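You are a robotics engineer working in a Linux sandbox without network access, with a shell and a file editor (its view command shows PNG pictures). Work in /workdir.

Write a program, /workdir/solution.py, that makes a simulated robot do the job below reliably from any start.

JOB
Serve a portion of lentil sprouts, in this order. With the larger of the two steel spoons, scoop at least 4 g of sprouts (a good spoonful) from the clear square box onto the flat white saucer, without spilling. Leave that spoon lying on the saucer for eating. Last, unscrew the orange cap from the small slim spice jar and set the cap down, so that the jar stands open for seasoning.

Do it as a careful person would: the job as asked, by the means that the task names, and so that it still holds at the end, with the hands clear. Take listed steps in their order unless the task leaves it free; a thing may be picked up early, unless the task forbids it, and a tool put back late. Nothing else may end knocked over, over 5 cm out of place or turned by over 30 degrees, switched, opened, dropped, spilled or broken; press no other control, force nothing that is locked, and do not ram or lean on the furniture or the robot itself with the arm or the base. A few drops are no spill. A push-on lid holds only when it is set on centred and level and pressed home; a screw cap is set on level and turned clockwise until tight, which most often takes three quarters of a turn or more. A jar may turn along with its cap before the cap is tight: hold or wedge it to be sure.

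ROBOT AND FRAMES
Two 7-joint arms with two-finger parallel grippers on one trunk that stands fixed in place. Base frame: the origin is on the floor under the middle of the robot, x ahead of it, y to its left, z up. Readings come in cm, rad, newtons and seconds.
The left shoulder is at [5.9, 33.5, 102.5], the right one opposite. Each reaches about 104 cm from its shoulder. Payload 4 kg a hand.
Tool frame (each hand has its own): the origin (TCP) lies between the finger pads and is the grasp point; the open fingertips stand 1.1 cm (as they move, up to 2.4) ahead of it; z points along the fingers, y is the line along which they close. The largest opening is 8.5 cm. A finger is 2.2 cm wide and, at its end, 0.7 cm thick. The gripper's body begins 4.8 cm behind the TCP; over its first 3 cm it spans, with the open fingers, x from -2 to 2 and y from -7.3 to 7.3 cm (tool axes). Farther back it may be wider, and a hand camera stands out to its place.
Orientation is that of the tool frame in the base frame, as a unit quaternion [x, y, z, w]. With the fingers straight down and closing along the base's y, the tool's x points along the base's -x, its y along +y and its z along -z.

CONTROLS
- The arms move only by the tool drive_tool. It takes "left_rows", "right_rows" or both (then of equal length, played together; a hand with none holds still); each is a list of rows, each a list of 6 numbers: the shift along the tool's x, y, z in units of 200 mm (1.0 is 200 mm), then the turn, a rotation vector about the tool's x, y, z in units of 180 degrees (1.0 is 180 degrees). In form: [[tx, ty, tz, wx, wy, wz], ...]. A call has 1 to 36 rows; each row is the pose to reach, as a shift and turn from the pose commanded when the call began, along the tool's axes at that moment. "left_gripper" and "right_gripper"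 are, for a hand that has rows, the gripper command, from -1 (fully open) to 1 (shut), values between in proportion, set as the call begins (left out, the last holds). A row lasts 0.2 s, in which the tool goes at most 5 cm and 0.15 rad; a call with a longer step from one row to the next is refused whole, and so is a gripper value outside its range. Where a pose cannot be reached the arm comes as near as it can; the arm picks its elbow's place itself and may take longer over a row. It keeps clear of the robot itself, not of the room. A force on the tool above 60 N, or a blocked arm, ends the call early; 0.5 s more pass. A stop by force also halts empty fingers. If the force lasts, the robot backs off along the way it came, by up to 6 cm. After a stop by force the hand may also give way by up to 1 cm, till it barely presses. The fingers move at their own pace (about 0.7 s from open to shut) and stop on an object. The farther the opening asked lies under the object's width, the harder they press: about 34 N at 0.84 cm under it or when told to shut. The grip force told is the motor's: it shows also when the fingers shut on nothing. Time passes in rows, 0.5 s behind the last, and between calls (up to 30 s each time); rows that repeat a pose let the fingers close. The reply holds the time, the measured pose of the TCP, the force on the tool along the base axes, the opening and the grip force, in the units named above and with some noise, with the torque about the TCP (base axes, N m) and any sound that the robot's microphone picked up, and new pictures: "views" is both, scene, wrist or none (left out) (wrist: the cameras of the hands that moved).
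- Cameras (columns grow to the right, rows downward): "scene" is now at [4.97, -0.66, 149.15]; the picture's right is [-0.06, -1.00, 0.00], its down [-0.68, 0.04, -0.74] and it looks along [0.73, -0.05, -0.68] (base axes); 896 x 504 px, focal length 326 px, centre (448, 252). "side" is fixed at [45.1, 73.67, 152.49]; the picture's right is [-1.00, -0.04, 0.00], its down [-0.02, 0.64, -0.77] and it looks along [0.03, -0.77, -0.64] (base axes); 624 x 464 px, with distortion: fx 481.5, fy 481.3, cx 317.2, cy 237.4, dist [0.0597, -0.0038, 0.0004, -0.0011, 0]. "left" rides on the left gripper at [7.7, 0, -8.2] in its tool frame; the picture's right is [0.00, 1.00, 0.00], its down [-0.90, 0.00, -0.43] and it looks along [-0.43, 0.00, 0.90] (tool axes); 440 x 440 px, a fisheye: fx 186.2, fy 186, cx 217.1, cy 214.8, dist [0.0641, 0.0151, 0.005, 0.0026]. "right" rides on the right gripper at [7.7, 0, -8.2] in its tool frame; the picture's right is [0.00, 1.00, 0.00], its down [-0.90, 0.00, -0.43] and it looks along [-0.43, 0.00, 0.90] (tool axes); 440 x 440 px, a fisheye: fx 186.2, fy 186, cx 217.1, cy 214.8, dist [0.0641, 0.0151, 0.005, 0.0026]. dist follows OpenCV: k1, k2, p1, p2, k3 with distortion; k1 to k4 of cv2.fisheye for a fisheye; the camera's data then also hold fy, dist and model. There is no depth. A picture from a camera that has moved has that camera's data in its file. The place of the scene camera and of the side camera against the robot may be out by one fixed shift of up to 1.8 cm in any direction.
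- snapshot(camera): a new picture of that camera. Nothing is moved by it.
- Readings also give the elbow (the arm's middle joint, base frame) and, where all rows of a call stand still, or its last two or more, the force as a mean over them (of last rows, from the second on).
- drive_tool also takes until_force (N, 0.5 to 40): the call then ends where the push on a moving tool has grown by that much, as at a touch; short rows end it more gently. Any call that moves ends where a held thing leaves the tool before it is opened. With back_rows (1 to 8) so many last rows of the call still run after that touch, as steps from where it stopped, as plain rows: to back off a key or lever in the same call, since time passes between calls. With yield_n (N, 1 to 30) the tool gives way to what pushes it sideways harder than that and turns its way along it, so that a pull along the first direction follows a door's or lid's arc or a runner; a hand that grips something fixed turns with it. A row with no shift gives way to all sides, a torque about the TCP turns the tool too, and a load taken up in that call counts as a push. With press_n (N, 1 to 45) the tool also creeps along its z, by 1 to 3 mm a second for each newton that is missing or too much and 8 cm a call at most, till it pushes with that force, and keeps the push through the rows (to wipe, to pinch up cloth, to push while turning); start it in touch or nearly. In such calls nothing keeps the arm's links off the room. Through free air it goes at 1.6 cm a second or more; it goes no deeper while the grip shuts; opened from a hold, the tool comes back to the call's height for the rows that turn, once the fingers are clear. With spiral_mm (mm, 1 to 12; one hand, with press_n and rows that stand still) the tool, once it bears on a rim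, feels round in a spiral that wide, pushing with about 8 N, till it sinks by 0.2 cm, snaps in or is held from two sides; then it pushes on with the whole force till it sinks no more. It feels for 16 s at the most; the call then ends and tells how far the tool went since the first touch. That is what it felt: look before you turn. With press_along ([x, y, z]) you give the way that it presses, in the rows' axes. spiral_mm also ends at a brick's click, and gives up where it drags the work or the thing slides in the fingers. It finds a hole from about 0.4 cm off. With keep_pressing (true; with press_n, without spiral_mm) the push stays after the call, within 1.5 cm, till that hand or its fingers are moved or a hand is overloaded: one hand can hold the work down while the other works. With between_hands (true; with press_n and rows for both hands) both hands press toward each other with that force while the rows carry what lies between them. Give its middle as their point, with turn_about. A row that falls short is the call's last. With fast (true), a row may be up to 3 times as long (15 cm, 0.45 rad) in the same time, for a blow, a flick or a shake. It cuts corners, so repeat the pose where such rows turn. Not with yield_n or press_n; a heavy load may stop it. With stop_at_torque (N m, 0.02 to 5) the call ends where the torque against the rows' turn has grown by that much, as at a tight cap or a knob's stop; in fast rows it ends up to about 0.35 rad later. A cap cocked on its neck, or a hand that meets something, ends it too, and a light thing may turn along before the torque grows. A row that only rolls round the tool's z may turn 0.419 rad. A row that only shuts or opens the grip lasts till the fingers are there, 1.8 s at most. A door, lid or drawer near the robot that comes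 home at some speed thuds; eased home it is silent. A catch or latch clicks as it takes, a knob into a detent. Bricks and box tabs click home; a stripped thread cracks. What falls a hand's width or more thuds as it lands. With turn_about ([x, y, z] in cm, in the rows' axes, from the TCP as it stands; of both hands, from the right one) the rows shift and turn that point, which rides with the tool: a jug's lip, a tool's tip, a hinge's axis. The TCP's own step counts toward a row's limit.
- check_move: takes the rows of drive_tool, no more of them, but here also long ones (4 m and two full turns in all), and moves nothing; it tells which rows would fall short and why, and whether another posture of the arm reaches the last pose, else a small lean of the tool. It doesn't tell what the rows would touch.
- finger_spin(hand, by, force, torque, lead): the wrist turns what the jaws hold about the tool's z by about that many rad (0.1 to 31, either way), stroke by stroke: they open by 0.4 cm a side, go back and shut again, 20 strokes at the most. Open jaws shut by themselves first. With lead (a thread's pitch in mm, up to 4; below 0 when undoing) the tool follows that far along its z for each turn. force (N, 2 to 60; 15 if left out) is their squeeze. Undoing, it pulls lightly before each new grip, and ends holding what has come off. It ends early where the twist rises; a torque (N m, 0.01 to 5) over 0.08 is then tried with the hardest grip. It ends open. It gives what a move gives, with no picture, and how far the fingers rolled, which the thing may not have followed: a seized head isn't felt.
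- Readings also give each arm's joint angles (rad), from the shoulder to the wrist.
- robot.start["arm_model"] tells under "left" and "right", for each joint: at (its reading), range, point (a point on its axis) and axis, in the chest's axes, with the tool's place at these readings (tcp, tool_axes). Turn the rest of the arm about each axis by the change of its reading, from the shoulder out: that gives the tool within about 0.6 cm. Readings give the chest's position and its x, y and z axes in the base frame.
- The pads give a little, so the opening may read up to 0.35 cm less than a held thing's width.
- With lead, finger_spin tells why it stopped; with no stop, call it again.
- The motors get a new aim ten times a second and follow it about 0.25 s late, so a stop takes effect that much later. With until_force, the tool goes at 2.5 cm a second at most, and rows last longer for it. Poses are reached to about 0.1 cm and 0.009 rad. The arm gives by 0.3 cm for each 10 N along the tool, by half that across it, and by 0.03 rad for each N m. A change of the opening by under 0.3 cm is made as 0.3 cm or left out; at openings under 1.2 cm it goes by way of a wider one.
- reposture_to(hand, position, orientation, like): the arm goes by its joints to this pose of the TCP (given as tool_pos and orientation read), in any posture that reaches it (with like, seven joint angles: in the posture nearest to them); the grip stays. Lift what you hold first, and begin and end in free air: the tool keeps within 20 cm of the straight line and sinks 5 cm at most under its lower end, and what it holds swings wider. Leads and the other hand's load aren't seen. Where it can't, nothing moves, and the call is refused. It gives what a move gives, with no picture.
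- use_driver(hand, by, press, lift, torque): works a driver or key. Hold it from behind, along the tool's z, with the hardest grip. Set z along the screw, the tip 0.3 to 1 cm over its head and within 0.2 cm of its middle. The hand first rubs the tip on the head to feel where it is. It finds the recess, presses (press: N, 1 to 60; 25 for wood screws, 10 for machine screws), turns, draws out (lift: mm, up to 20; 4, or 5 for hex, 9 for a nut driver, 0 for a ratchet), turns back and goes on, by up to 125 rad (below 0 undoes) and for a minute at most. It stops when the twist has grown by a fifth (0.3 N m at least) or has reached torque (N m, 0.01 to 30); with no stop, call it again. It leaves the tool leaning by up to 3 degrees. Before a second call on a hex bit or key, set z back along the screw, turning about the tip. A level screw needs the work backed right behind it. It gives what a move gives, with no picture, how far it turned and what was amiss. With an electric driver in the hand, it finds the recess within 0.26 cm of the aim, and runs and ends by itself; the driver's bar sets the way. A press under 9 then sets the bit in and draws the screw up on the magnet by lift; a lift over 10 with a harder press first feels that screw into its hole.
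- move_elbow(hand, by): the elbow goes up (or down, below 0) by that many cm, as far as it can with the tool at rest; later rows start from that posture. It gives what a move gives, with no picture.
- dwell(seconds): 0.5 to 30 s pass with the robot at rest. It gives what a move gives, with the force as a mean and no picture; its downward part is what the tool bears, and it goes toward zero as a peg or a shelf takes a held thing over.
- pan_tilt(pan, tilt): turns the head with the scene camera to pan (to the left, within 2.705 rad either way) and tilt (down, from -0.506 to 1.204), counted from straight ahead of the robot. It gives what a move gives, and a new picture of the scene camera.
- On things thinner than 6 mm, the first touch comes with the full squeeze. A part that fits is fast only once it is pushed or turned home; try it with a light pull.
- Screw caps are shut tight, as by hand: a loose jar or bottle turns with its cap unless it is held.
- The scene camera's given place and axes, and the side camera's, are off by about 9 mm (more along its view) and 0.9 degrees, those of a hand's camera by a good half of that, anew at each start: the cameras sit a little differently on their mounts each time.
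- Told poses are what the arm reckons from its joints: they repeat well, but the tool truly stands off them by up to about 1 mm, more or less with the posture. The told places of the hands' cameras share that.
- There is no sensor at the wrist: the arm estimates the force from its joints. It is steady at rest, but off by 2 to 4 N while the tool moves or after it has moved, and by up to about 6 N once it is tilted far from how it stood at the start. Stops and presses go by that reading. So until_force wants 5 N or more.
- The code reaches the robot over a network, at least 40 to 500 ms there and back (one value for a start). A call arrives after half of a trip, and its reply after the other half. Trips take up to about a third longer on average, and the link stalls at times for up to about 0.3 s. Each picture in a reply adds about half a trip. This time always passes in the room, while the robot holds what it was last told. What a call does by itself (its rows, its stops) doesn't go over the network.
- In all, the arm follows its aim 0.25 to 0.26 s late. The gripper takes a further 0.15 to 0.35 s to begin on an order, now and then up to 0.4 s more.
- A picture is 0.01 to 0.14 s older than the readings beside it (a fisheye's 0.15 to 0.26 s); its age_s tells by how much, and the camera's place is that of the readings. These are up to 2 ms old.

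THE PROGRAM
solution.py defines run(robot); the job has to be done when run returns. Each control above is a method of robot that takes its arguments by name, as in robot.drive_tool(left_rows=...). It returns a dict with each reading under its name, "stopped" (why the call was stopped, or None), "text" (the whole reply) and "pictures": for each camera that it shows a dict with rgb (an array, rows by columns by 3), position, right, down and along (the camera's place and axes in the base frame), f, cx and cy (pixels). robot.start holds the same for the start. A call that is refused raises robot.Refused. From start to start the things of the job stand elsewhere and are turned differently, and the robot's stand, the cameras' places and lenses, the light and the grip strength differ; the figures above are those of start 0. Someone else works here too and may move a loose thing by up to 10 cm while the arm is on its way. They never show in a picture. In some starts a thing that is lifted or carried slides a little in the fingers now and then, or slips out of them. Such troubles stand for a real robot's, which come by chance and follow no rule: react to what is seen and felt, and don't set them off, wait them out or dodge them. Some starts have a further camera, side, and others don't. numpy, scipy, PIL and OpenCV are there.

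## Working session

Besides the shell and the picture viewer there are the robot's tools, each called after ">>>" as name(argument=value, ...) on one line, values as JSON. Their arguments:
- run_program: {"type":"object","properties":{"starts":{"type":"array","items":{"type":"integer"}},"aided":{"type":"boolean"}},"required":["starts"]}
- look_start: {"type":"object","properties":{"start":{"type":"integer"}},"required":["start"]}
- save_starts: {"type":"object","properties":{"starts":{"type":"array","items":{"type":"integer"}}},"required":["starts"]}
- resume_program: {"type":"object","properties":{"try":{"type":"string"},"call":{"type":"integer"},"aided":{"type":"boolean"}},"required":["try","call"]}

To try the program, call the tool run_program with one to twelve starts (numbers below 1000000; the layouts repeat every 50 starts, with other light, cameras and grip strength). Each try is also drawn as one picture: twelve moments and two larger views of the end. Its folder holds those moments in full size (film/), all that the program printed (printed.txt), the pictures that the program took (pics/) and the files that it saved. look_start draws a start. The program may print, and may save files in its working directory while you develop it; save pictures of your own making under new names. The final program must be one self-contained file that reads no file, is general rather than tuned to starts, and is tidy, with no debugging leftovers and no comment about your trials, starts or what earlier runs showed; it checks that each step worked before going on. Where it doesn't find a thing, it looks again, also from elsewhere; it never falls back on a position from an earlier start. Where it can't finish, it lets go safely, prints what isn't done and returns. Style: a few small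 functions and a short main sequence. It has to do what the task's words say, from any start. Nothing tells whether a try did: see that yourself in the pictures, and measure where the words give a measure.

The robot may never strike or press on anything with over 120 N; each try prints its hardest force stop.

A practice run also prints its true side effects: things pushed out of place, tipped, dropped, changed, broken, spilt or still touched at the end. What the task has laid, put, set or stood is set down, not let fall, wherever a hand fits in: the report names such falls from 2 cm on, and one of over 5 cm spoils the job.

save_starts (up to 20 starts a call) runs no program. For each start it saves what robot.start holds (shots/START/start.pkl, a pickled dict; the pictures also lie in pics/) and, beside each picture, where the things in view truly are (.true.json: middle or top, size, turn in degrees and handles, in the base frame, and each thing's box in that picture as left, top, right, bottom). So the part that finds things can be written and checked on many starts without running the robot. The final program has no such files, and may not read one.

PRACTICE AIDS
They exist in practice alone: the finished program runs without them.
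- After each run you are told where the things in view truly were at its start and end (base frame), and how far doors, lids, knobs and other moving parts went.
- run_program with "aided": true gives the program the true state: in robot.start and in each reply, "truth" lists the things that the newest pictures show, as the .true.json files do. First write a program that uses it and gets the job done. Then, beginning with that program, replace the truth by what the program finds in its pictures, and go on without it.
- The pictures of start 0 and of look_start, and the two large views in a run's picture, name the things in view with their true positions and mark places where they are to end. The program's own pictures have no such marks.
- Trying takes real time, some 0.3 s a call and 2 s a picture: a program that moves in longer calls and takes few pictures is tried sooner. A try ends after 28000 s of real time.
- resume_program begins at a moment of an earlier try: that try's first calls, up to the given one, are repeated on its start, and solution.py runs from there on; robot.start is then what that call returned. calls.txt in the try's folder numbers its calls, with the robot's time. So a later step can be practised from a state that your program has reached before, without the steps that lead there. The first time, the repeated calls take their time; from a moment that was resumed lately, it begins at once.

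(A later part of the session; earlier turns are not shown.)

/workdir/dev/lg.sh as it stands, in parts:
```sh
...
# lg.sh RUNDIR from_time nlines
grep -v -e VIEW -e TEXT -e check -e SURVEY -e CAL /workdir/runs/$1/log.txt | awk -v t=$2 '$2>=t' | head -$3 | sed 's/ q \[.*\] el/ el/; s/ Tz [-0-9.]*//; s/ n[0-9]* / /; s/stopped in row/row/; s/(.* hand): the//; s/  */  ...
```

>>> run_program(starts=[160,184,178,180,183,175,153,163,101,105,109,111], aided=true)

```text
start 160: the program ran to its end; ended at 373 s after 227 calls; force stops 0; side effects: none; picture: runs/029_start160/film.png
truly, at the start (base frame, cm): spoon middle [76.8, -22.8, 90.9], turned -102.0 degrees; sprout box middle [50.5, -6.7, 93.3], turned 86.0 degrees; saucer middle [47.5, 19.5, 90.9], turned 136.0 degrees; spice jar middle [78.8, 23.0, 95.0], turned 51.0 degrees; lid middle [78.8, 23.0, 99.4], turned 51.0 degrees; tumbler middle [75.0, 33.6, 94.6], turned -90.0 degrees; kitchen scale tare button middle [68.9, -48.7, 91.9], slid to -0.0 (shut 0.0, open 0.2)
truly, at the end (base frame, cm): spoon middle [42.0, 19.9, 91.8], turned 18.0 degrees; sprout box middle [50.5, -6.7, 93.3], turned 86.0 degrees; saucer middle [47.5, 19.5, 90.9], turned 136.0 degrees; spice jar middle [78.9, 23.0, 95.0], turned 52.0 degrees; bottle cap middle [88.4, 19.3, 108.6], turned -70.0 degrees; oil bottle middle [88.4, 19.3, 99.6], turned -70.0 degrees; tumbler middle [75.0, 33.6, 94.6], turned -90.0 degrees; lid middle [60.8, 31.0, 90.9], turned -15.0 degrees; lemon middle [101.3, 29.7, 95.8], turned -10.0 degrees; fruit dish middle [102.5, 26.3, 93.8], turned -90.0 degrees; lemon middle [105.5, 24.3, 95.8], turned 50.0 degrees; teaspoon middle [73.0, 43.6, 90.7], turned 10.0 degrees;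 mill head middle [84.0, 49.6, 102.1], turned to 0.0 degrees (shut 0.0, open 360.0); pepper mill middle [84.0, 49.6, 95.1], turned -90.0 degrees; box lid middle [100.0, -18.0, 90.5], turned -90.0 degrees
truly, parts that move: kitchen scale tare button slides from 0 (shut) to 2 (open) mm: -0 at the start, -0 to -0 on the way, -0 at the end; mill head turns from 0 (shut) to 360 (open) degrees: 0 at the start, 0 to 0 on the way, 0 at the end; top counter drawer slides from 0 (shut) to 475 (open) mm: 0 at the start, 0 to 0 on the way, 0 at the end; dial turns from 0 (shut) to 355 (open) degrees: 0 at the start, 0 to 0 on the way, 0 at the end; cupboard lamp switch rocker turns from -7 (shut) to 7 (open) degrees: -7 at the start, -7 to -7 on the way, -7 at the end; second counter drawer slides from 0 (shut) to 475 (open) mm: 0 at the start, 0 to 0 on the way, 0 at the end
Trouble: the hand does not get to the spoon

start 184: the program ran to its end; ended at 666 s after 309 calls; force stops 0; side effects: none; picture: runs/029_start184/film.png
truly, at the start (base frame, cm): spoon middle [57.4, -17.0, 90.9], turned -92.0 degrees; sprout box middle [49.4, 5.6, 93.3], turned -1.0 degrees; saucer middle [50.3, 25.7, 90.9], turned -179.0 degrees; spice jar middle [74.2, 32.6, 95.0], turned 62.0 degrees; tumbler middle [62.9, 40.0, 94.6], turned -90.0 degrees; lid middle [74.2, 32.6, 99.4], turned 62.0 degrees; teaspoon middle [60.9, 50.0, 90.7], turned 10.0 degrees
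truly, at the end (base frame, cm): spoon middle [43.6, 25.4, 91.7], turned 12.0 degrees; sprout box middle [49.4, 5.6, 93.3], turned -1.0 degrees; saucer middle [50.3, 25.7, 90.9], turned -179.0 degrees; spice jar middle [74.2, 32.6, 95.0], turned 62.0 degrees; bottle cap middle [83.4, 19.3, 108.6], turned -70.0 degrees; oil bottle middle [83.4, 19.3, 99.6], turned -70.0 degrees; tumbler middle [62.9, 40.0, 94.6], turned -90.0 degrees; lemon middle [96.3, 29.7, 95.8], turned -10.0 degrees; lid middle [48.1, 42.8, 90.9], turned -3.0 degrees; fruit dish middle [97.5, 26.3, 93.8], turned -90.0 degrees; lemon middle [100.5, 24.3, 95.8], turned 50.0 degrees; mill head middle [71.9, 56.0, 102.1], turned to 0.0 degrees (shut 0.0, open 360.0); teaspoon middle [60.9, 50.0, 90.7], turned 10.0 degrees; pepper mill middle [71.9, 56.0, 95.1], turned -90.0 degrees; top counter drawer middle [57.7, 48.0, 77.8], slid to 0.0 (shut 0.0, open 47.5); lid middle [75.0, 69.0, 112.7], turned -80.0 degrees
truly, parts that move: mill head turns from 0 (shut) to 360 (open) degrees: 0 at the start, 0 to 0 on the way, 0 at the end; kitchen scale tare button slides from 0 (shut) to 2 (open) mm: -0 at the start, -0 to -0 on the way, -0 at the end; top counter drawer slides from 0 (shut) to 475 (open) mm: 0 at the start, 0 to 0 on the way, 0 at the end; second counter drawer slides from 0 (shut) to 475 (open) mm: 0 at the start, 0 to 0 on the way, 0 at the end
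Trouble: the hand finds no way to the spoon
Trouble: the hand finds no way to the spoon

start 178: the program ran to its end; ended at 229 s after 140 calls; force stops 0; side effects: none; picture: runs/029_start178/film.png
truly, at the start (base frame, cm): spoon middle [65.0, -16.0, 90.9], turned 18.0 degrees; sprout box middle [48.0, 3.0, 93.3], turned -90.0 degrees; saucer middle [53.5, 25.9, 90.9], turned -129.0 degrees; spice jar middle [61.0, 11.0, 95.0], turned 4.0 degrees; lid middle [61.0, 11.0, 99.4], turned 4.0 degrees; kitchen scale tare button middle [68.9, -43.7, 91.9], slid to -0.0 (shut 0.0, open 0.2)
truly, at the end (base frame, cm): spoon middle [48.2, 26.5, 91.8], turned 20.0 degrees; sprout box middle [47.9, 3.0, 93.3], turned -90.0 degrees; saucer middle [53.5, 25.9, 90.9], turned -129.0 degrees; spice jar middle [61.1, 11.0, 95.0], turned 6.0 degrees; lid middle [69.0, 25.0, 90.9], turned -124.0 degrees; bottle cap middle [88.4, 24.3, 108.6], turned -70.0 degrees; oil bottle middle [88.4, 24.3, 99.6], turned -70.0 degrees; tumbler middle [67.0, 45.0, 94.6], turned -90.0 degrees; box lid middle [100.0, -13.0, 90.5], turned -90.0 degrees; teaspoon middle [65.0, 55.0, 90.7], turned 10.0 degrees
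truly, parts that move: kitchen scale tare button slides from 0 (shut) to 2 (open) mm: -0 at the start, -0 to -0 on the way, -0 at the end; mill head turns from 0 (shut) to 360 (open) degrees: 0 at the start, 0 to 0 on the way, 0 at the end; top counter drawer slides from 0 (shut) to 475 (open) mm: 0 at the start, 0 to 0 on the way, 0 at the end; dial turns from 0 (shut) to 355 (open) degrees: 0 at the start, 0 to 0 on the way, 0 at the end; second counter drawer slides from 0 (shut) to 475 (open) mm: 0 at the start, 0 to 0 on the way, 0 at the end

start 180: the program ran to its end; ended at 219 s after 136 calls; force stops 0; side effects: none; picture: runs/029_start180/film.png
truly, at the start (base frame, cm): spoon middle [48.5, -15.8, 90.9], turned -143.0 degrees; sprout box middle [49.2, 4.9, 93.3], turned 91.0 degrees; saucer middle [52.5, 28.2, 90.9], turned -86.0 degrees; spice jar middle [70.4, 22.6, 95.0], turned -168.0 degrees; lid middle [70.4, 22.6, 99.4], turned -168.0 degrees
truly, at the end (base frame, cm): spoon middle [47.3, 28.6, 91.8], turned 22.0 degrees; sprout box middle [49.2, 4.9, 93.3], turned 91.0 degrees; saucer middle [52.5, 28.2, 90.9], turned -85.0 degrees; spice jar middle [70.4, 22.6, 95.0], turned -168.0 degrees; bottle cap middle [88.4, 24.3, 108.6], turned -70.0 degrees; oil bottle middle [88.4, 24.3, 99.6], turned -70.0 degrees; lid middle [68.4, 34.7, 90.9], turned 91.0 degrees; tumbler middle [77.8, 45.0, 94.6], turned -90.0 degrees; lemon middle [101.3, 34.7, 95.8], turned -10.0 degrees; fruit dish middle [102.5, 31.3, 93.8], turned -90.0 degrees; lemon middle [105.5, 29.3, 95.8], turned 50.0 degrees
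truly, parts that move: top counter drawer slides from 0 (shut) to 475 (open) mm: 0 at the start, 0 to 0 on the way, 0 at the end; mill head turns from 0 (shut) to 360 (open) degrees: 0 at the start, 0 to 0 on the way, 0 at the end; kitchen scale tare button slides from 0 (shut) to 2 (open) mm: -0 at the start, -0 to -0 on the way, -0 at the end; second counter drawer slides from 0 (shut) to 475 (open) mm: 0 at the start, 0 to 0 on the way, 0 at the end

start 183: the program ran to its end; ended at 250 s after 147 calls; force stops 0; side effects: none; picture: runs/029_start183/film.png
truly, at the start (base frame, cm): spoon middle [39.4, -34.8, 90.9], turned -174.0 degrees; sprout box middle [46.0, -3.5, 93.3], turned -90.0 degrees; saucer middle [46.0, 15.5, 90.9], turned -90.0 degrees; spice jar middle [66.5, 3.2, 95.0], turned 20.0 degrees; lid middle [66.5, 3.2, 99.4], turned 20.0 degrees; tumbler middle [65.0, 38.5, 94.6], turned -90.0 degrees; bottle cap middle [78.4, 29.3, 108.6], turned -70.0 degrees; oil bottle middle [78.4, 29.3, 99.6], turned -70.0 degrees; kitchen scale tare button middle [58.9, -38.7, 91.9], slid to -0.0 (shut 0.0, open 0.2)
truly, at the end (base frame, cm): spoon middle [40.5, 16.2, 91.8], turned 20.0 degrees; sprout box middle [46.0, -3.5, 93.3], turned -90.0 degrees; saucer middle [46.0, 15.5, 90.9], turned -90.0 degrees; spice jar middle [66.5, 3.1, 95.0], turned 21.0 degrees; lid middle [60.7, 17.2, 90.9], turned -78.0 degrees; box lid middle [90.0, -8.0, 90.5], turned -90.0 degrees; kitchen scale middle [67.5, -33.2, 90.9], turned -90.0 degrees; bottle cap middle [78.4, 29.3, 108.6], turned -70.0 degrees; oil bottle middle [78.4, 29.3, 99.6], turned -70.0 degrees; kitchen scale tare button middle [58.9, -38.7, 91.9], slid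 to -0.0 (shut 0.0, open 0.2); lentil jar middle [95.0, -28.5, 93.9], turned -90.0 degrees; teaspoon middle [63.0, 48.5, 90.7], turned 10.0 degrees; tumbler middle [65.0, 38.5, 94.6], turned -90.0 degrees; top counter drawer middle [52.7, 58.0, 77.8], slid to 0.0 (shut 0.0, open 47.5); cupboard lamp switch rocker middle [108.5, -8.0, 114.3], turned to -7.0 degrees (shut -7.0, open 7.0)
truly, parts that move: kitchen scale tare button slides from 0 (shut) to 2 (open) mm: -0 at the start, -0 to -0 on the way, -0 at the end; top counter drawer slides from 0 (shut) to 475 (open) mm: 0 at the start, 0 to 0 on the way, 0 at the end; mill head turns from 0 (shut) to 360 (open) degrees: 0 at the start, 0 to 0 on the way, 0 at the end; kettle switch turns from 0 (shut) to 14 (open) degrees: 0 at the start, 0 to 0 on the way, 0 at the end; dial turns from 0 (shut) to 355 (open) degrees: 0 at the start, 0 to 0 on the way, 0 at the end; kettle lid turns from 0 (shut) to 82 (open) degrees: -0 at the start, -0 to -0 on the way, -0 at the end; right bowl cupboard door turns from 0 (shut) to 108 (open) degrees: 0 at the start, 0 to 0 on the way, 0 at the end; left bowl cupboard door turns from 0 (shut) to 108 (open) degrees: 0 at the start, 0 to 0 on the way, 0 at the end

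start 175: the program ran to its end; ended at 342 s after 196 calls; force stops 0; side effects: none; picture: runs/029_start175/film.png
truly, at the start (base frame, cm): spoon middle [50.9, -32.8, 90.9], turned 175.0 degrees; sprout box middle [59.1, -1.2, 93.3], turned 175.0 degrees; saucer middle [53.3, 20.7, 90.9], turned 158.0 degrees; spice jar middle [85.2, 11.0, 95.0], turned 68.0 degrees; kitchen scale tare button middle [68.9, -38.7, 91.9], slid to -0.0 (shut 0.0, open 0.2); kitchen scale middle [77.5, -33.2, 90.9], turned -90.0 degrees
truly, at the end (base frame, cm): spoon middle [47.9, 21.6, 91.8], turned 18.0 degrees; sprout box middle [59.1, -1.2, 93.3], turned 175.0 degrees; saucer middle [53.3, 20.7, 90.9], turned 158.0 degrees; spice jar middle [85.3, 10.9, 95.0], turned 68.0 degrees; bottle cap middle [88.4, 29.3, 108.6], turned -70.0 degrees; box lid middle [100.0, -8.0, 90.5], turned -90.0 degrees; oil bottle middle [88.4, 29.3, 99.6], turned -70.0 degrees; cupboard lamp switch rocker middle [118.4, -8.0, 114.3], turned to -7.0 degrees (shut -7.0, open 7.0); lemon middle [105.5, 34.3, 95.8], turned 50.0 degrees; tumbler middle [75.1, 40.6, 94.6], turned -90.0 degrees; jar lid middle [105.0, -28.5, 97.4], turned -90.0 degrees; fruit dish middle [102.5, 36.3, 93.8], turned -90.0 degrees; kitchen scale middle [77.5, -33.2, 90.9], turned -90.0 degrees; lid middle [64.7, 36.7, 90.9], turned 40.0 degrees; lentil jar middle [105.0, -28.5, 93.9], turned -90.0 degrees; lemon middle [101.3, 39.7, 95.8], turned -10.0 degrees
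truly, parts that move: kitchen scale tare button slides from 0 (shut) to 2 (open) mm: -0 at the start, -0 to -0 on the way, -0 at the end; mill head turns from 0 (shut) to 360 (open) degrees: 0 at the start, 0 to 0 on the way, 0 at the end; top counter drawer slides from 0 (shut) to 475 (open) mm: 0 at the start, 0 to 0 on the way, 0 at the end; right bowl cupboard door turns from 0 (shut) to 108 (open) degrees: 0 at the start, 0 to 0 on the way, 0 at the end; cupboard lamp switch rocker turns from -7 (shut) to 7 (open) degrees: -7 at the start, -7 to -7 on the way, -7 at the end; second counter drawer slides from 0 (shut) to 475 (open) mm: 0 at the start, 0 to 0 on the way, 0 at the end
Trouble: the right hand has lost what it held

start 153: the program ran to its end; ended at 269 s after 142 calls; force stops 0; side effects: none; picture: runs/029_start153/film.png
truly, at the start (base frame, cm): spoon middle [45.8, -41.4, 90.9], turned 162.0 degrees; sprout box middle [51.0, -8.9, 93.3], turned -90.0 degrees; saucer middle [47.0, 12.5, 90.9], turned 110.0 degrees; spice jar middle [79.3, -0.9, 95.0], turned 62.0 degrees; lid middle [79.3, -0.9, 99.4], turned 62.0 degrees; tumbler middle [70.0, 33.1, 94.6], turned -90.0 degrees; kitchen scale tare button middle [63.9, -43.7, 91.9], slid to -0.0 (shut 0.0, open 0.2); oil bottle middle [83.4, 24.3, 99.6], turned -70.0 degrees; kitchen scale middle [72.5, -38.2, 90.9], turned -90.0 degrees
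truly, at the end (base frame, cm): spoon middle [41.6, 13.4, 91.8], turned 18.0 degrees; sprout box middle [51.0, -8.9, 93.3], turned -90.0 degrees; saucer middle [47.0, 12.5, 90.9], turned 110.0 degrees; spice jar middle [79.3, -1.1, 95.0], turned 62.0 degrees; box lid middle [95.0, -13.0, 90.5], turned -90.0 degrees; bottle cap middle [83.4, 24.3, 108.6], turned -70.0 degrees; kitchen scale middle [72.5, -38.2, 90.9], turned -90.0 degrees; oil bottle middle [83.4, 24.3, 99.6], turned -70.0 degrees; jar lid middle [100.0, -33.5, 97.4], turned -90.0 degrees; cupboard lamp switch rocker middle [113.4, -13.0, 114.3], turned to -7.0 degrees (shut -7.0, open 7.0); lentil jar middle [100.0, -33.5, 93.9], turned -90.0 degrees; lid middle [59.2, 23.0, 90.9], turned 9.0 degrees; kitchen scale tare button middle [63.9, -43.7, 91.9], slid to -0.0 (shut 0.0, open 0.2); dial middle [95.0, -45.0, 94.8], turned to 0.0 degrees (shut 0.0, open 355.0)
truly, parts that move: kitchen scale tare button slides from 0 (shut) to 2 (open) mm: -0 at the start, -0 to -0 on the way, -0 at the end; mill head turns from 0 (shut) to 360 (open) degrees: 0 at the start, 0 to 0 on the way, 0 at the end; top counter drawer slides from 0 (shut) to 475 (open) mm: 0 at the start, 0 to 0 on the way, 0 at the end; dial turns from 0 (shut) to 355 (open) degrees: 0 at the start, 0 to 0 on the way, 0 at the end; kettle switch turns from 0 (shut) to 14 (open) degrees: 0 at the start, 0 to 0 on the way, 0 at the end; right bowl cupboard door turns from 0 (shut) to 108 (open) degrees: 0 at the start, 0 to 0 on the way, 0 at the end; left bowl cupboard door turns from 0 (shut) to 108 (open) degrees: 0 at the start, 0 to 0 on the way, 0 at the end; cupboard lamp switch rocker turns from -7 (shut) to 7 (open) degrees: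 -7 at the start, -7 to -7 on the way, -7 at the end

start 163: the program ran to its end; ended at 275 s after 143 calls; force stops 0; side effects: none; picture: runs/029_start163/film.png
truly, at the start (base frame, cm): spoon middle [50.2, -8.1, 90.9], turned -171.0 degrees; sprout box middle [43.5, 7.3, 93.3], turned 174.0 degrees; saucer middle [47.7, 30.7, 90.9], turned 6.0 degrees; spice jar middle [62.9, 18.0, 95.0], turned -16.0 degrees; lid middle [62.9, 18.0, 99.4], turned -16.0 degrees; kitchen scale middle [67.5, -38.2, 90.9], turned -90.0 degrees; kitchen scale tare button middle [58.9, -43.7, 91.9], slid to -0.0 (shut 0.0, open 0.2)
truly, at the end (base frame, cm): spoon middle [42.5, 30.8, 91.8], turned 26.0 degrees; sprout box middle [43.5, 7.3, 93.3], turned 174.0 degrees; saucer middle [47.7, 30.7, 90.9], turned 7.0 degrees; spice jar middle [63.0, 18.0, 95.0], turned -18.0 degrees; bottle cap middle [78.4, 24.3, 108.6], turned -70.0 degrees; oil bottle middle [78.4, 24.3, 99.6], turned -70.0 degrees; lid middle [66.8, 27.7, 90.9], turned -124.0 degrees; tumbler middle [59.6, 45.0, 94.6], turned -90.0 degrees; teaspoon middle [57.6, 55.0, 90.7], turned 10.0 degrees; fruit dish middle [92.5, 31.3, 93.8], turned -90.0 degrees; box lid middle [90.0, -13.0, 90.5], turned -90.0 degrees; lemon middle [91.3, 34.7, 95.8], turned -10.0 degrees; lemon middle [95.5, 29.3, 95.8], turned 50.0 degrees; mill head middle [68.6, 61.0, 102.1], turned to 0.0 degrees (shut 0.0, open 360.0); top counter drawer middle [52.7, 53.0, 77.8], slid to 0.0 (shut 0.0, open 47.5); pepper mill middle [68.6, 61.0, 95.1], turned -90.0 degrees
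truly, parts that move: kitchen scale tare button slides from 0 (shut) to 2 (open) mm: -0 at the start, -0 to -0 on the way, -0 at the end; mill head turns from 0 (shut) to 360 (open) degrees: 0 at the start, 0 to 0 on the way, 0 at the end; top counter drawer slides from 0 (shut) to 475 (open) mm: 0 at the start, 0 to 0 on the way, 0 at the end; kettle switch turns from 0 (shut) to 14 (open) degrees: 0 at the start, 0 to 0 on the way, 0 at the end; dial turns from 0 (shut) to 355 (open) degrees: 0 at the start, 0 to 0 on the way, 0 at the end; second counter drawer slides from 0 (shut) to 475 (open) mm: 0 at the start, 0 to 0 on the way, 0 at the end

start 101: the program ran to its end; ended at 220 s after 130 calls; force stops 0; side effects: none; picture: runs/029_start101/film.png
truly, at the start (base frame, cm): spoon middle [43.3, -37.5, 90.9], turned 51.0 degrees; sprout box middle [44.3, -5.7, 93.3], turned -139.0 degrees; saucer middle [46.0, 17.6, 90.9], turned -90.0 degrees; spice jar middle [69.1, -4.6, 95.0], turned -101.0 degrees; lid middle [69.1, -4.6, 99.4], turned -101.0 degrees; bottle cap middle [78.4, 24.3, 108.6], turned -70.0 degrees
truly, at the end (base frame, cm): spoon middle [40.5, 18.1, 91.8], turned 21.0 degrees; sprout box middle [44.3, -5.7, 93.3], turned -139.0 degrees; saucer middle [46.0, 17.6, 90.9], turned -90.0 degrees; spice jar middle [69.1, -4.7, 95.0], turned -101.0 degrees; box lid middle [90.0, -13.0, 90.5], turned -90.0 degrees; kitchen scale middle [67.5, -38.2, 90.9], turned -90.0 degrees; lid middle [59.1, 15.2, 90.9], turned -125.0 degrees; kitchen scale tare button middle [58.9, -43.7, 91.9], slid to -0.0 (shut 0.0, open 0.2); jar lid middle [95.0, -33.5, 97.4], turned -90.0 degrees; bottle cap middle [78.4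, 24.3, 108.6], turned -70.0 degrees; lentil jar middle [95.0, -33.5, 93.9], turned -90.0 degrees; oil bottle middle [78.4, 24.3, 99.6], turned -70.0 degrees; tumbler middle [65.0, 40.6, 94.6], turned -90.0 degrees; teaspoon middle [63.0, 50.6, 90.7], turned 10.0 degrees; top counter drawer middle [52.7, 53.0, 77.8], slid to 0.0 (shut 0.0, open 47.5); cupboard lamp switch rocker middle [108.4, -13.0, 114.3], turned to -7.0 degrees (shut -7.0, open 7.0)
truly, parts that move: top counter drawer slides from 0 (shut) to 475 (open) mm: 0 at the start, 0 to 0 on the way, 0 at the end; kitchen scale tare button slides from 0 (shut) to 2 (open) mm: -0 at the start, -0 to -0 on the way, -0 at the end; mill head turns from 0 (shut) to 360 (open) degrees: 0 at the start, 0 to 0 on the way, 0 at the end; kettle switch turns from 0 (shut) to 14 (open) degrees: 0 at the start, 0 to 0 on the way, 0 at the end; dial turns from 0 (shut) to 355 (open) degrees: 0 at the start, 0 to 0 on the way, 0 at the end; right bowl cupboard door turns from 0 (shut) to 108 (open) degrees: 0 at the start, 0 to 0 on the way, 0 at the end; cupboard lamp switch rocker turns from -7 (shut) to 7 (open) degrees: -7 at the start, -7 to -7 on the way, -7 at the end

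start 105: the program ran to its end; ended at 227 s after 131 calls; force stops 0; side effects: none; picture: runs/029_start105/film.png
truly, at the start (base frame, cm): spoon middle [53.2, -22.0, 90.9], turned -95.0 degrees; sprout box middle [47.1, -2.0, 93.3], turned -90.0 degrees; saucer middle [54.1, 18.1, 90.9], turned 111.0 degrees; spice jar middle [72.0, -6.5, 95.0], turned -147.0 degrees; lid middle [72.0, -6.5, 99.4], turned -147.0 degrees; kitchen scale tare button middle [63.9, -48.7, 91.9], slid to -0.0 (shut 0.0, open 0.2)
truly, at the end (base frame, cm): spoon middle [48.6, 19.3, 91.8], turned 17.0 degrees; sprout box middle [47.1, -2.0, 93.3], turned -90.0 degrees; saucer middle [54.1, 18.1, 90.9], turned 111.0 degrees; spice jar middle [72.1, -6.5, 95.0], turned -147.0 degrees; box lid middle [95.0, -18.0, 90.5], turned -90.0 degrees; lid middle [68.0, 15.5, 90.9], turned 131.0 degrees; kitchen scale middle [72.5, -43.2, 90.9], turned -90.0 degrees; bottle cap middle [83.4, 19.3, 108.6], turned -70.0 degrees; oil bottle middle [83.4, 19.3, 99.6], turned -70.0 degrees; kitchen scale tare button middle [63.9, -48.7, 91.9], slid to -0.0 (shut 0.0, open 0.2); jar lid middle [100.0, -38.5, 97.4], turned -90.0 degrees; tumbler middle [66.1, 40.0, 94.6], turned -90.0 degrees; teaspoon middle [64.1, 50.0, 90.7], turned 10.0 degrees; lentil jar middle [100.0, -38.5, 93.9], turned -90.0 degrees
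truly, parts that move: kitchen scale tare button slides from 0 (shut) to 2 (open) mm: -0 at the start, -0 to -0 on the way, -0 at the end; mill head turns from 0 (shut) to 360 (open) degrees: 0 at the start, 0 to 0 on the way, 0 at the end; top counter drawer slides from 0 (shut) to 475 (open) mm: 0 at the start, 0 to 0 on the way, 0 at the end; second counter drawer slides from 0 (shut) to 475 (open) mm: 0 at the start, 0 to 0 on the way, 0 at the end

start 109: the program ran to its end; ended at 252 s after 130 calls; force stops 0; side effects: none; picture: runs/029_start109/film.png
truly, at the start (base frame, cm): spoon middle [42.2, -37.8, 90.9], turned 69.0 degrees; sprout box middle [46.5, -2.6, 93.3], turned -119.0 degrees; saucer middle [46.0, 18.7, 90.9], turned -90.0 degrees; spice jar middle [70.7, -2.3, 95.0], turned 93.0 degrees; lid middle [70.7, -2.3, 99.4], turned 93.0 degrees; bottle cap middle [78.4, 29.3, 108.6], turned -70.0 degrees; tumbler middle [65.0, 41.7, 94.6], turned -90.0 degrees; oil bottle middle [78.4, 29.3, 99.6], turned -70.0 degrees; kitchen scale tare button middle [58.9, -38.7, 91.9], slid to -0.0 (shut 0.0, open 0.2)
truly, at the end (base frame, cm): spoon middle [41.7, 18.8, 91.9], turned 10.0 degrees; sprout box middle [46.5, -2.6, 93.3], turned -119.0 degrees; saucer middle [46.0, 18.7, 90.9], turned -90.0 degrees; spice jar middle [70.6, -2.5, 95.0], turned 89.0 degrees; box lid middle [90.0, -8.0, 90.5], turned -90.0 degrees; kitchen scale middle [67.5, -33.2, 90.9], turned -90.0 degrees; lid middle [60.5, 17.5, 90.9], turned 67.0 degrees; kitchen scale tare button middle [58.9, -38.7, 91.9], slid to -0.0 (shut 0.0, open 0.2); jar lid middle [95.0, -28.5, 97.4], turned -90.0 degrees; lentil jar middle [95.0, -28.5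, 93.9], turned -90.0 degrees; dial middle [90.0, -40.0, 94.8], turned to 0.0 degrees (shut 0.0, open 355.0); bottle cap middle [78.4, 29.3, 108.6], turned -70.0 degrees; cupboard lamp switch rocker middle [108.4, -8.0, 114.3], turned to -7.0 degrees (shut -7.0, open 7.0); tumbler middle [65.0, 41.7, 94.6], turned -90.0 degrees; kitchen timer middle [90.0, -40.0, 91.7], turned -90.0 degrees; teaspoon middle [63.0, 51.7, 90.7], turned 10.0 degrees
truly, parts that move: kitchen scale tare button slides from 0 (shut) to 2 (open) mm: -0 at the start, -0 to -0 on the way, -0 at the end; top counter drawer slides from 0 (shut) to 475 (open) mm: 0 at the start, 0 to 0 on the way, 0 at the end; mill head turns from 0 (shut) to 360 (open) degrees: 0 at the start, 0 to 0 on the way, 0 at the end; kettle switch turns from 0 (shut) to 14 (open) degrees: 0 at the start, 0 to 0 on the way, 0 at the end; dial turns from 0 (shut) to 355 (open) degrees: 0 at the start, 0 to 0 on the way, 0 at the end; kettle lid turns from 0 (shut) to 82 (open) degrees: -0 at the start, -0 to -0 on the way, -0 at the end; right bowl cupboard door turns from 0 (shut) to 108 (open) degrees: 0 at the start, 0 to 0 on the way, 0 at the end; left bowl cupboard door turns from 0 (shut) to 108 (open) degrees: 0 at the start, 0 to 0 on the way, 0 at the end

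start 111: the program ran to its end; ended at 949 s after 809 calls; force stops 0; side effects: spice jar tipped; spice jar was pushed out of place; picture: runs/029_start111/film.png
truly, at the start (base frame, cm): spoon middle [52.6, -20.7, 90.9], turned 40.0 degrees; sprout box middle [57.4, -1.5, 93.3], turned 90.0 degrees; saucer middle [51.8, 20.0, 90.9], turned -87.0 degrees; spice jar middle [73.9, -2.1, 95.0], turned -117.0 degrees; lid middle [73.9, -2.1, 99.4], turned -117.0 degrees; tumbler middle [75.0, 39.1, 94.6], turned -90.0 degrees
truly, at the end (base frame, cm): spoon middle [45.7, 20.8, 91.7], turned 20.0 degrees; sprout box middle [57.4, -1.5, 93.3], turned 90.0 degrees; saucer middle [51.8, 20.0, 90.9], turned -87.0 degrees; spice jar middle [71.5, 1.5, 92.2], turned -164.0 degrees
truly, parts that move: top counter drawer slides from 0 (shut) to 475 (open) mm: 0 at the start, 0 to 0 on the way, 0 at the end; mill head turns from 0 (shut) to 360 (open) degrees: 0 at the start, 0 to 0 on the way, 0 at the end; kitchen scale tare button slides from 0 (shut) to 2 (open) mm: -0 at the start, -0 to -0 on the way, -0 at the end; dial turns from 0 (shut) to 355 (open) degrees: 0 at the start, 0 to 0 on the way, 0 at the end
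Trouble: the cap is not seen in front of the hand that holds the jar
Trouble: the cap is not seen in front of the hand that holds the jar
Trouble: the hand finds no way to take the jar
Trouble: the hand finds no way to take the jar
Trouble: the hand finds no way to take the jar
Trouble: the hand finds no way to take the jar
Trouble: the hand finds no way to take the jar
Trouble: the hand finds no way to take the jar
Trouble: the hand finds no way to take the jar
Trouble: the hand finds no way to take the jar
Trouble: the hand finds no way to take the jar
Trouble: the hand finds no way to take the jar
Not done: the sprouts are served, but the jar does not stand open with its cap set down.
```

```bash
cd /workdir; grep -v -e VIEW -e check -e CAL runs/029_start111/log.txt | sed -n '/PLAN jar/,$p' | head -75 | sed 's/ Tz [-0-9.]*//; s/stopped in row/row/; s/(.* hand): the//; s/  */ /g' | cut -c1-135
```

```text
 77 137.8 PLAN jar 93 room 1.7
 78 142.3 go r 19 [ 74.33 -9.92 103.01] w 6.05 F [ 2. -4. -1.] q [-0.17 1.45 1.54] el 112 
 79 142.3 LOOK spice jar off 0.2 true [73.9, -2.1, 99.4] y-117.0 t0 err [-0.13 0.06 0. ] r0.73 n1 
 80 144.1 go r 5 [73.99 -6.48 96.99] w 6.05 F [ 2. -1. 1.] q [-0.16 1.31 1.61] el 110 
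 81 144.1 LOOK spice jar off 0.2 true [73.9, -2.1, 99.4] y-117.0 t0 err [-0.07 -0.09 0. ] r0.79 n1 
 82 145.7 go r 4 [73.82 -3. 94.25] w 6.05 F [ 1. -1. 0.] q [-0.16 1.24 1.64] el 108 
 83 145.7 LOOK spice jar off 0.1 true [73.9, -2.1, 99.4] y-117.0 t0 err [-0.01 -0.07 0. ] r0.82 n1 
 84 147.7 go r 3 [73.83 -2.98 94.3 ] w 4.29 F [ 0. -1. -0.] q [-0.16 1.24 1.63] el 108 
 84 147.7 PLAN cap [61.89 33.83 92.3 ] 120 work [69.89 25.83] 93 h 4
 85 150.1 go r 3 [73.85 -2.97 98.28] w 4.29 F [ 2. -2. -1.] q [-0.18 1.26 1.59] el 111 
 86 153.9 go r 16 [69.79 25.05 98.25] w 4.29 F [ 0. -3. -2.] q [-0.2 0.99 1.45] el 109 
 87 154.9 go r 2 [69.8 25.01 98.24] w 4.29 F [-0. -3. 7.] q [-0.2 0.99 1.45] el 109 
 88 156.3 go r 12 [69.89 24.91 98.15] w 4.29 F [ 2. -3. -2.] q [-0.2 0.98 1.46] el 109 row 4 force on the tool changed by as much as wa
 89 157.7 go r 15 [69.86 24.99 98.17] w 4.29 F [ 2. -2. -2.] q [-0.2 0.98 1.45] el 109 row 4 force on the tool changed by as much as wa
 90 159.0 go r 15 [69.86 24.97 98.17] w 4.29 F [ 2. -3. -2.] q [-0.2 0.98 1.45] el 109 row 4 force on the tool changed by as much as wa
 91 160.3 go r 15 [69.86 24.95 98.17] w 4.29 F [ 1. -3. -2.] q [-0.2 0.98 1.45] el 109 row 4 force on the tool changed by as much as wa
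 92 160.3 INHAND spice jar true [69.8, 25.7, 99.5] y-116.0 t0 err [-0.07 -0.16 2.74] r-0.13 shift [-0.12 -0.22 -1.03]
 92 160.3 TROUBLE the cap is not seen in front of the hand that holds the jar
 94 163.0 go l 3 [ 29.97 50.02 113.96] w 8.51 F [1. 1. 2.] q [-0.03 1.58 1.57] el 144 
 95 164.0 go l 2 [ 29.97 50.02 113.96] w 8.51 F [1. 1. 2.] q [-0.03 1.58 1.57] el 144 
 97 166.0 go r 2 [69.8 24.94 98.17] w 4.29 F [ 0. -3. -4.] q [-0.2 0.98 1.45] el 110 
 98 169.8 go r 16 [74.01 -2.97 98.31] w 4.29 F [ 2. -2. -2.] q [-0.22 1.28 1.6 ] el 111 
 99 170.8 go r 2 [74.03 -2.97 98.19] w 4.29 F [ 3. -2. 9.] q [-0.22 1.28 1.61] el 111 
100 172.1 go r 12 [74.01 -2.95 98.2 ] w 4.29 F [ 2. -2. 1.] q [-0.22 1.27 1.61] el 111 row 4 force on the tool changed by as much as wa
101 173.4 go r 15 [74.05 -3.01 98.21] w 4.29 F [ 1. -1. 0.] q [-0.22 1.28 1.6 ] el 111 row 3 force on the tool changed by as much as wa
102 174.7 go r 15 [74.01 -3.01 98.2 ] w 4.29 F [ 1. -0. 0.] q [-0.22 1.28 1.6 ] el 111 row 3 force on the tool changed by as much as wa
103 176.1 go r 15 [73.95 -3.03 98.18] w 4.29 F [ 1. -0. 0.] q [-0.23 1.27 1.61] el 111 row 4 force on the tool changed by as much as wa
104 177.7 go r 3 [73.95 -3.03 98.2 ] w 6.02 F [ 1. -1. -1.] q [-0.22 1.27 1.6 ] el 111 
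105 179.1 go r 4 [ 73.97 -2.95 102.17] w 6.02 F [ 3. -0. -0.] q [-0.23 1.31 1.55] el 113 
106 180.3 go r 3 [ 73.99 -2.88 105.96] w 6.02 F [ 2. -1. 1.] q [-0.24 1.36 1.49] el 115 
107 184.5 go r 18 [ 30.11 -49.9 114.66] w 6.02 F [-1. 1. -1.] q [-0.01 1.61 1.55] el 145 
108 185.5 go l 2 [ 29.97 50.02 113.96] w 8.51 F [ 1. -0. 2.] q [-0.03 1.58 1.57] el 144 
109 186.5 go r 2 [ 30.14 -49.88 114.67] w 6.02 F [-1. 1. -1.] q [-0.01 1.61 1.55] el 145 
110 188.6 go l 7 [ 50.05 41.95 111. ] w 8.51 F [-0. 2. -1.] q [0.09 1.56 1.48] el 140 
113 193.5 go l 15 [ 38.93 23.97 111.02] w 8.51 F [2. 0. 1.] q [-0.41 1.15 0.22] el 141 
116 197.8 go l 12 [ 51.97 10.02 111.08] w 8.51 F [-0. 2. 1.] q [-0.81 1.9 -0.92] el 132 
119 202.0 go l 12 [ 62.98 18.09 111.1 ] w 8.51 F [ 1. -2. 2.] q [-0.72 1.31 0.23] el 136 
122 207.4 go l 13 [ 29.91 49.98 113.94] w 8.51 F [ 0. -0. 1.] q [0.24 1.61 1.22] el 143 
123 212.7 REPOSTURE left [-0.71 -0.04 -0.08 1.6 -0. 1.58 1.52] None
125 215.8 go r 7 [ 50.11 -41.86 111.44] w 8.51 F [-2. -0. 1.] q [0.11 1.59 1.46] el 140 
128 220.7 go r 15 [ 39.12 -23.88 111.32] w 8.51 F [-0. -2. 1.] q [-0.38 1.16 0.19] el 141 
131 225.0 go r 12 [ 52.1 -9.92 111.11] w 8.51 F [-2. -2. 0.] q [-0.8 1.91 -0.93] el 132 
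134 229.2 go r 12 [ 63.04 -17.86 111.22] w 8.51 F [ 0. -1. -1.] q [-0.7 1.33 0.22] el 136 
136 230.3 SURVEY sprout box true [57.4, -1.5, 93.3] y90.0 t0 err [-0.03 0.71 0. ]
136 230.3 SURVEY saucer true [51.8, 20.0, 90.9] y-87.0 t0 err [0.09 0.18 0. ]
136 230.3 SURVEY spice jar true [73.9, -2.3, 99.4] y-115.0 t0 err [-0.03 0.2 0. ]
136 230.3 SURVEY spoon true [45.7, 20.8, 91.7] y20.0 t4 err [ 6.85 -41.59 -0.8 ] 19deg
136 230.3 PLAN jar 93 room 1.7
137 237.8 go r 23 [ 74.3 -9.99 103.06] w 6.02 F [-1. -2. -1.] q [-2.22 1.97 1.7 ] el 113 
138 237.8 LOOK spice jar off 0.1 true [73.9, -2.3, 99.4] y-115.0 t0 err [-0.07 0.1 0. ] r0.66 n1 
139 239.6 go r 5 [74.04 -6.69 97. ] w 6.02 F [ 3. -1. 0.] q [-2.22 1.94 1.81] el 111 
140 239.6 LOOK spice jar off 0.0 true [73.9, -2.3, 99.4] y-115.0 t0 err [-0.07 0.11 0. ] r0.79 n1 
141 241.1 go r 4 [73.79 -2.96 94.27] w 6.02 F [ 0. -1. 1.] q [-2.23 1.89 1.84] el 109 
142 241.1 LOOK spice jar off 0.1 true [73.9, -2.3, 99.4] y-115.0 t0 err [-0.01 0.03 0. ] r0.82 n1 
143 243.4 go r 3 [73.8 -2.99 94.31] w 4.29 F [ 0. -1. 3.] q [-2.23 1.89 1.85] el 109 
143 243.4 PLAN cap [61.89 33.73 92.3 ] 120 work [69.89 25.73] 93 h 4
144 245.2 go r 3 [73.8 -2.98 98.35] w 4.19 F [-1. -2. -0.] q [-2.22 1.9 1.79] el 112 
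145 249.0 go r 16 [69.8 24.99 98.5 ] w 4.19 F [ 3. -4. 5.] q [-2.26 1.45 1.57] el 110 
146 250.0 go r 2 [69.72 25.06 98.51] w 4.19 F [ 4. -4. 13.] q [-2.27 1.45 1.59] el 110 
147 251.4 go r 16 [69.7 25.18 98.47] w 4.19 F [ 3. -2. 1.] q [-2.27 1.45 1.58] el 110 row 4 force on the tool changed by as much as was
148 252.8 go r 16 [69.73 25.09 98.46] w 4.19 F [ 2. -2. 1.] q [-2.27 1.45 1.57] el 110 row 4 force on the tool changed by as much as wa
149 254.2 go r 16 [69.72 25.06 98.46] w 4.19 F [ 2. -2. 0.] q [-2.27 1.45 1.57] el 110 row 4 force on the tool changed by as much as wa
150 255.6 go r 16 [69.71 25.07 98.46] w 4.19 F [ 3. -2. 0.] q [-2.27 1.45 1.58] el 110 row 4 force on the tool changed by as much as wa
151 255.6 INHAND spice jar true [69.5, 26.3, 99.5] y-108.0 t18 err [-0.02 -1.22 2.96] r0.06 shift [-0.27 -0.74 -1.09]
151 255.6 TROUBLE the cap is not seen in front of the hand that holds the jar
153 258.1 go l 3 [ 30. 49.96 113.99] w 8.51 F [ 1. -0. 0.] q [-0. 1.58 1.52] el 145 
154 259.1 go l 2 [ 30. 49.96 113.99] w 8.51 F [ 0. -0. 0.] q [-0. 1.58 1.52] el 145 
156 264.0 go r 16 [73.87 -2.98 98.45] w 4.19 F [3. 1. 4.] q [-2.24 1.9 1.8 ] el 112 
157 265.0 go r 2 [73.84 -2.98 98.44] w 4.19 F [ 1. -1. 16.] q [-2.24 1.9 1.8 ] el 112 
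158 266.4 go r 16 [73.89 -3.03 98.44] w 4.19 F [ 1. -1. 2.] q [-2.24 1.9 1.8 ] el 112 row 4 force on the tool changed by as much as was
159 267.6 go r 16 [73.9 -3.01 98.44] w 4.19 F [ 1. -3. 2.] q [-2.24 1.9 1.8 ] el 112 row 3 force on the tool changed by as much as was 
160 269.0 go r 16 [73.87 -2.95 98.44] w 4.19 F [ 2. -2. 1.] q [-2.24 1.9 1.8 ] el 112 row 4 force on the tool changed by as much as was
161 270.2 go r 16 [73.86 -2.95 98.44] w 4.19 F [ 1. -2. 1.] q [-2.24 1.9 1.8 ] el 112 row 3 force on the tool changed by as much as was
162 271.8 go r 3 [73.88 -2.88 98.42] w 5.92 F [ 0. -2. -0.] q [-2.24 1.9 1.78] el 111 
163 273.2 go r 4 [ 73.87 -2.88 102.37] w 5.92 F [ 1. -0. 0.] q [-2.23 1.9 1.71] el 113 
```

View /workdir/runs/029_start111/film.png

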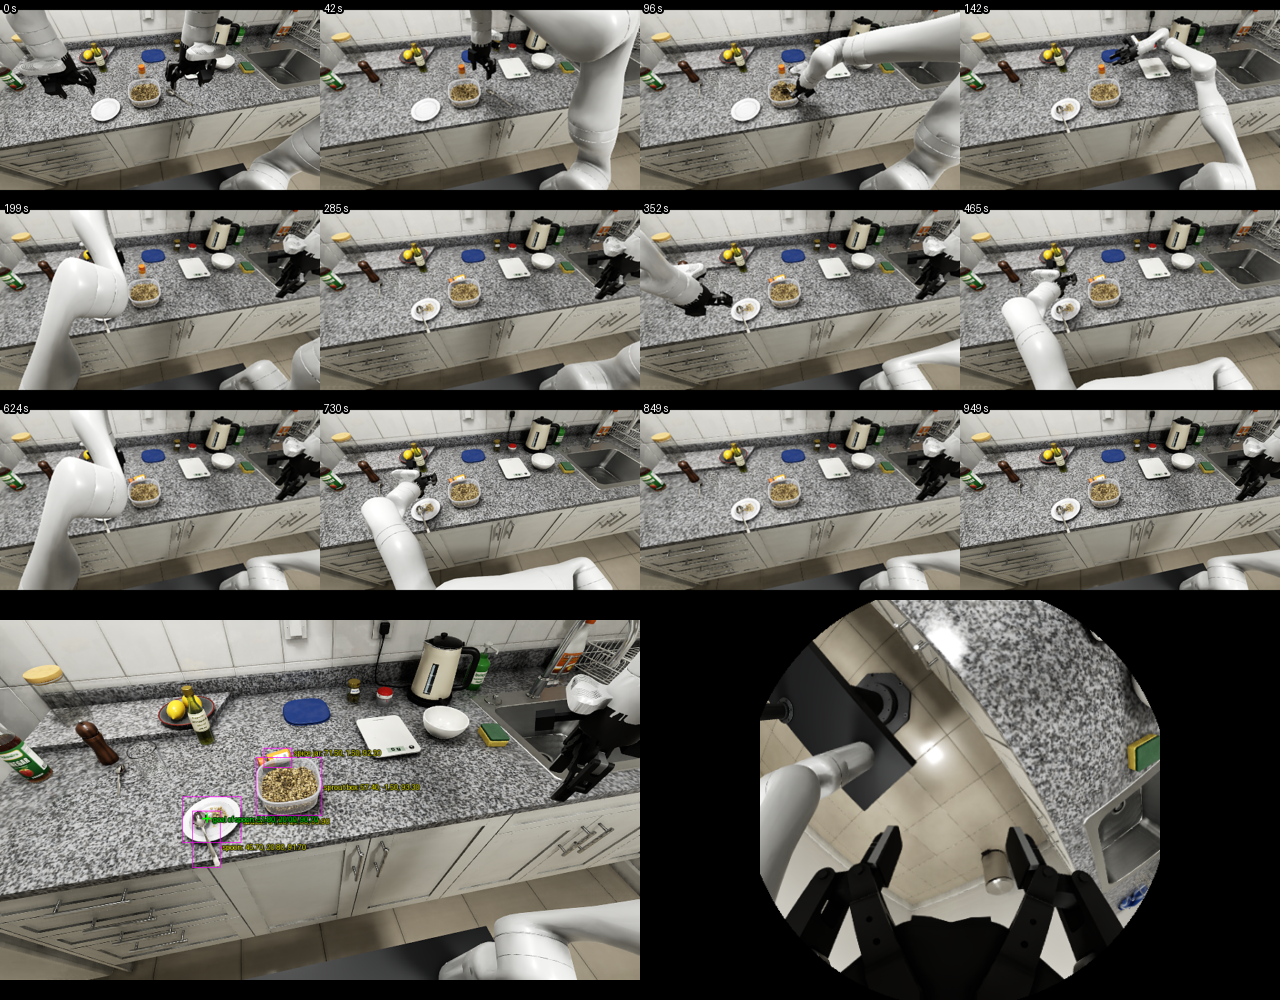

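```bash
cd /workdir && for r in runs/02[1-9]_*; do [ -f $r/log.txt ] && awk -v r=${r#runs/} '/PLAN cap/{h=$NF} /INHAND spice/{match($0,/ t[0-9]+ /); t=substr($0,RSTART,RLENGTH); match($0,/shift.*/); printf "%s h%s%s%s | ", substr(r,1,3) substr(r,10), h, t, substr($0,RSTART+6,RLENGTH)}' $r/log.txt; done | sed 's/  */ /g' | fold -w 200; echo; grep -v -e VIEW -e check -e CAL runs/029_start111/log.txt | awk '$1>=163 && $1<=200' | grep -v " go " | cut -c1-140
```

```text
0210 h4 t0 [-0.03 -0.03 -0.03] | 02117 h1 t0 [ 0.05 -0.02 -0.04] | 02118 h1 t0 [ 0.13 -0.4 0.07] | 02119 h1 t0 [-0.06 -0.04 -0.05] | 02122 h4 t0 [-0.04 0.18 -0.1 ] | 02123 h4 t0 [-0.04 -0.24 0.05] | 0
2125 h4 t0 [ 0.02 -0.02 -0.02] | 02126 h1 t0 [ 0.13 0.23 -0.16] | 02128 h1 t0 [-0.07 -0.22 0.14] | 02134 h1 t0 [ 0.06 -0.12 0.17] | 0214 h4 t0 [-0.1 -0.01 0.03] | 0219 h1 t0 [-0.13 0.13 -0.11] | 02214
 h1 t0 [ 0.05 -0.22 -0.51] | 02215 h1 t0 [0.15 0.06 0.02] | 02218 h1 t0 [ 0.21 -0.16 0.06] | 02219 h1 t1 [-0.08 -0.04 -0.08] | 02220 h1 t0 [ 0.06 -0.01 0.01] | 02221 h1 t0 [ 0.08 -0.01 0.11] | 02222 h
4 t0 [-0.04 0.18 -0.27] | 02224 h1 t0 [ 0.02 -0.13 -0.04] | 02226 h1 t0 [ 0.07 -0. -0.06] | 028103 h1 t0 [-0.1 0.15 0.14] | 028113 h1 t0 [ 0.11 -0.03 -0.02] | 028115 h1 t1 [0.05 0.2 0.75] | 028117 h1 
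t0 [-0.03 -0.03 -0.02] | 028123 h4 t1 [-0.35 -1.17 -1.38] | 028123 h4 t1 [ 0.07 -0.3 0.13] | 028125 h1 t0 [ 0.15 -0.19 -0. ] | 028128 h1 t0 [-0.03 -0.44 0.14] | 028130 h1 t0 [ 0.08 -0.02 -0.1 ] | 0281
34 h1 t0 [ 0.21 0.01 -0.22] | 028137 h1 t0 [ 0.08 0.02 -0.12] | 028138 h1 t0 [-0.04 -0.23 0.07] | 029101 h1 t0 [ 0.02 -0.02 -0.06] | 029105 h1 t0 [ 0.03 -0.01 0.03] | 029109 h1 t0 [ 0.02 -0.02 -0.15] 
| 029111 h4 t0 [-0.12 -0.22 -1.03] | 029111 h4 t18 [-0.27 -0.74 -1.09] | 029153 h1 t0 [ 0.04 -0. -0.14] | 029160 h1 t0 [ 0.07 -0.01 0.15] | 029163 h1 t0 [ 0.16 0.18 -0.14] | 029175 h1 t0 [ 0.12 -0.2 0
.16] | 029178 h1 t1 [ 0.08 -0.06 -0.4 ] | 029180 h1 t0 [-0.09 -0.12 -0.02] | 029183 h1 t0 [ 0. -0.02 0.01] | 029184 h1 t0 [-0.02 -0.03 0.1 ] | 
166 285.4 REPOSTURE right [-0.07 -0.07  0.51  1.62  0.04  1.58  1.47] None
194 326.0 SURVEY sprout box true [57.4, -1.5, 93.3] y90.0 t0 err [-0.01  0.75  0.  ]
194 326.0 SURVEY saucer true [51.8, 20.0, 90.9] y-87.0 t0 err [0.11 0.16 0.  ]
194 326.0 SURVEY spice jar true [70.3, 5.8, 92.2] y-164.0 t90 err [-5.18  7.39  7.2 ]
194 326.0 SURVEY spoon true [45.7, 20.8, 91.7] y20.0 t4 err [  6.85 -41.59  -0.8 ] 19deg
194 326.0 PLAN jar -14 room -1.2
196 331.0 LOOK spice jar off inf true [70.3, 5.8, 92.2] y-164.0 t90 err [-5.18  7.39  7.2 ] r0.29 n7 
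197 331.0 LOOK spice jar off inf true [70.3, 5.8, 92.2] y-164.0 t90 err [-5.18  7.39  7.2 ] r0.27 n7 
199 332.8 LOOK spice jar off 5.7 true [70.3, 5.8, 92.2] y-164.0 t90 err [-4.86  1.67  7.2 ] r0.50 n7 
199 332.8 TROUBLE the hand finds no way to take the jar
```

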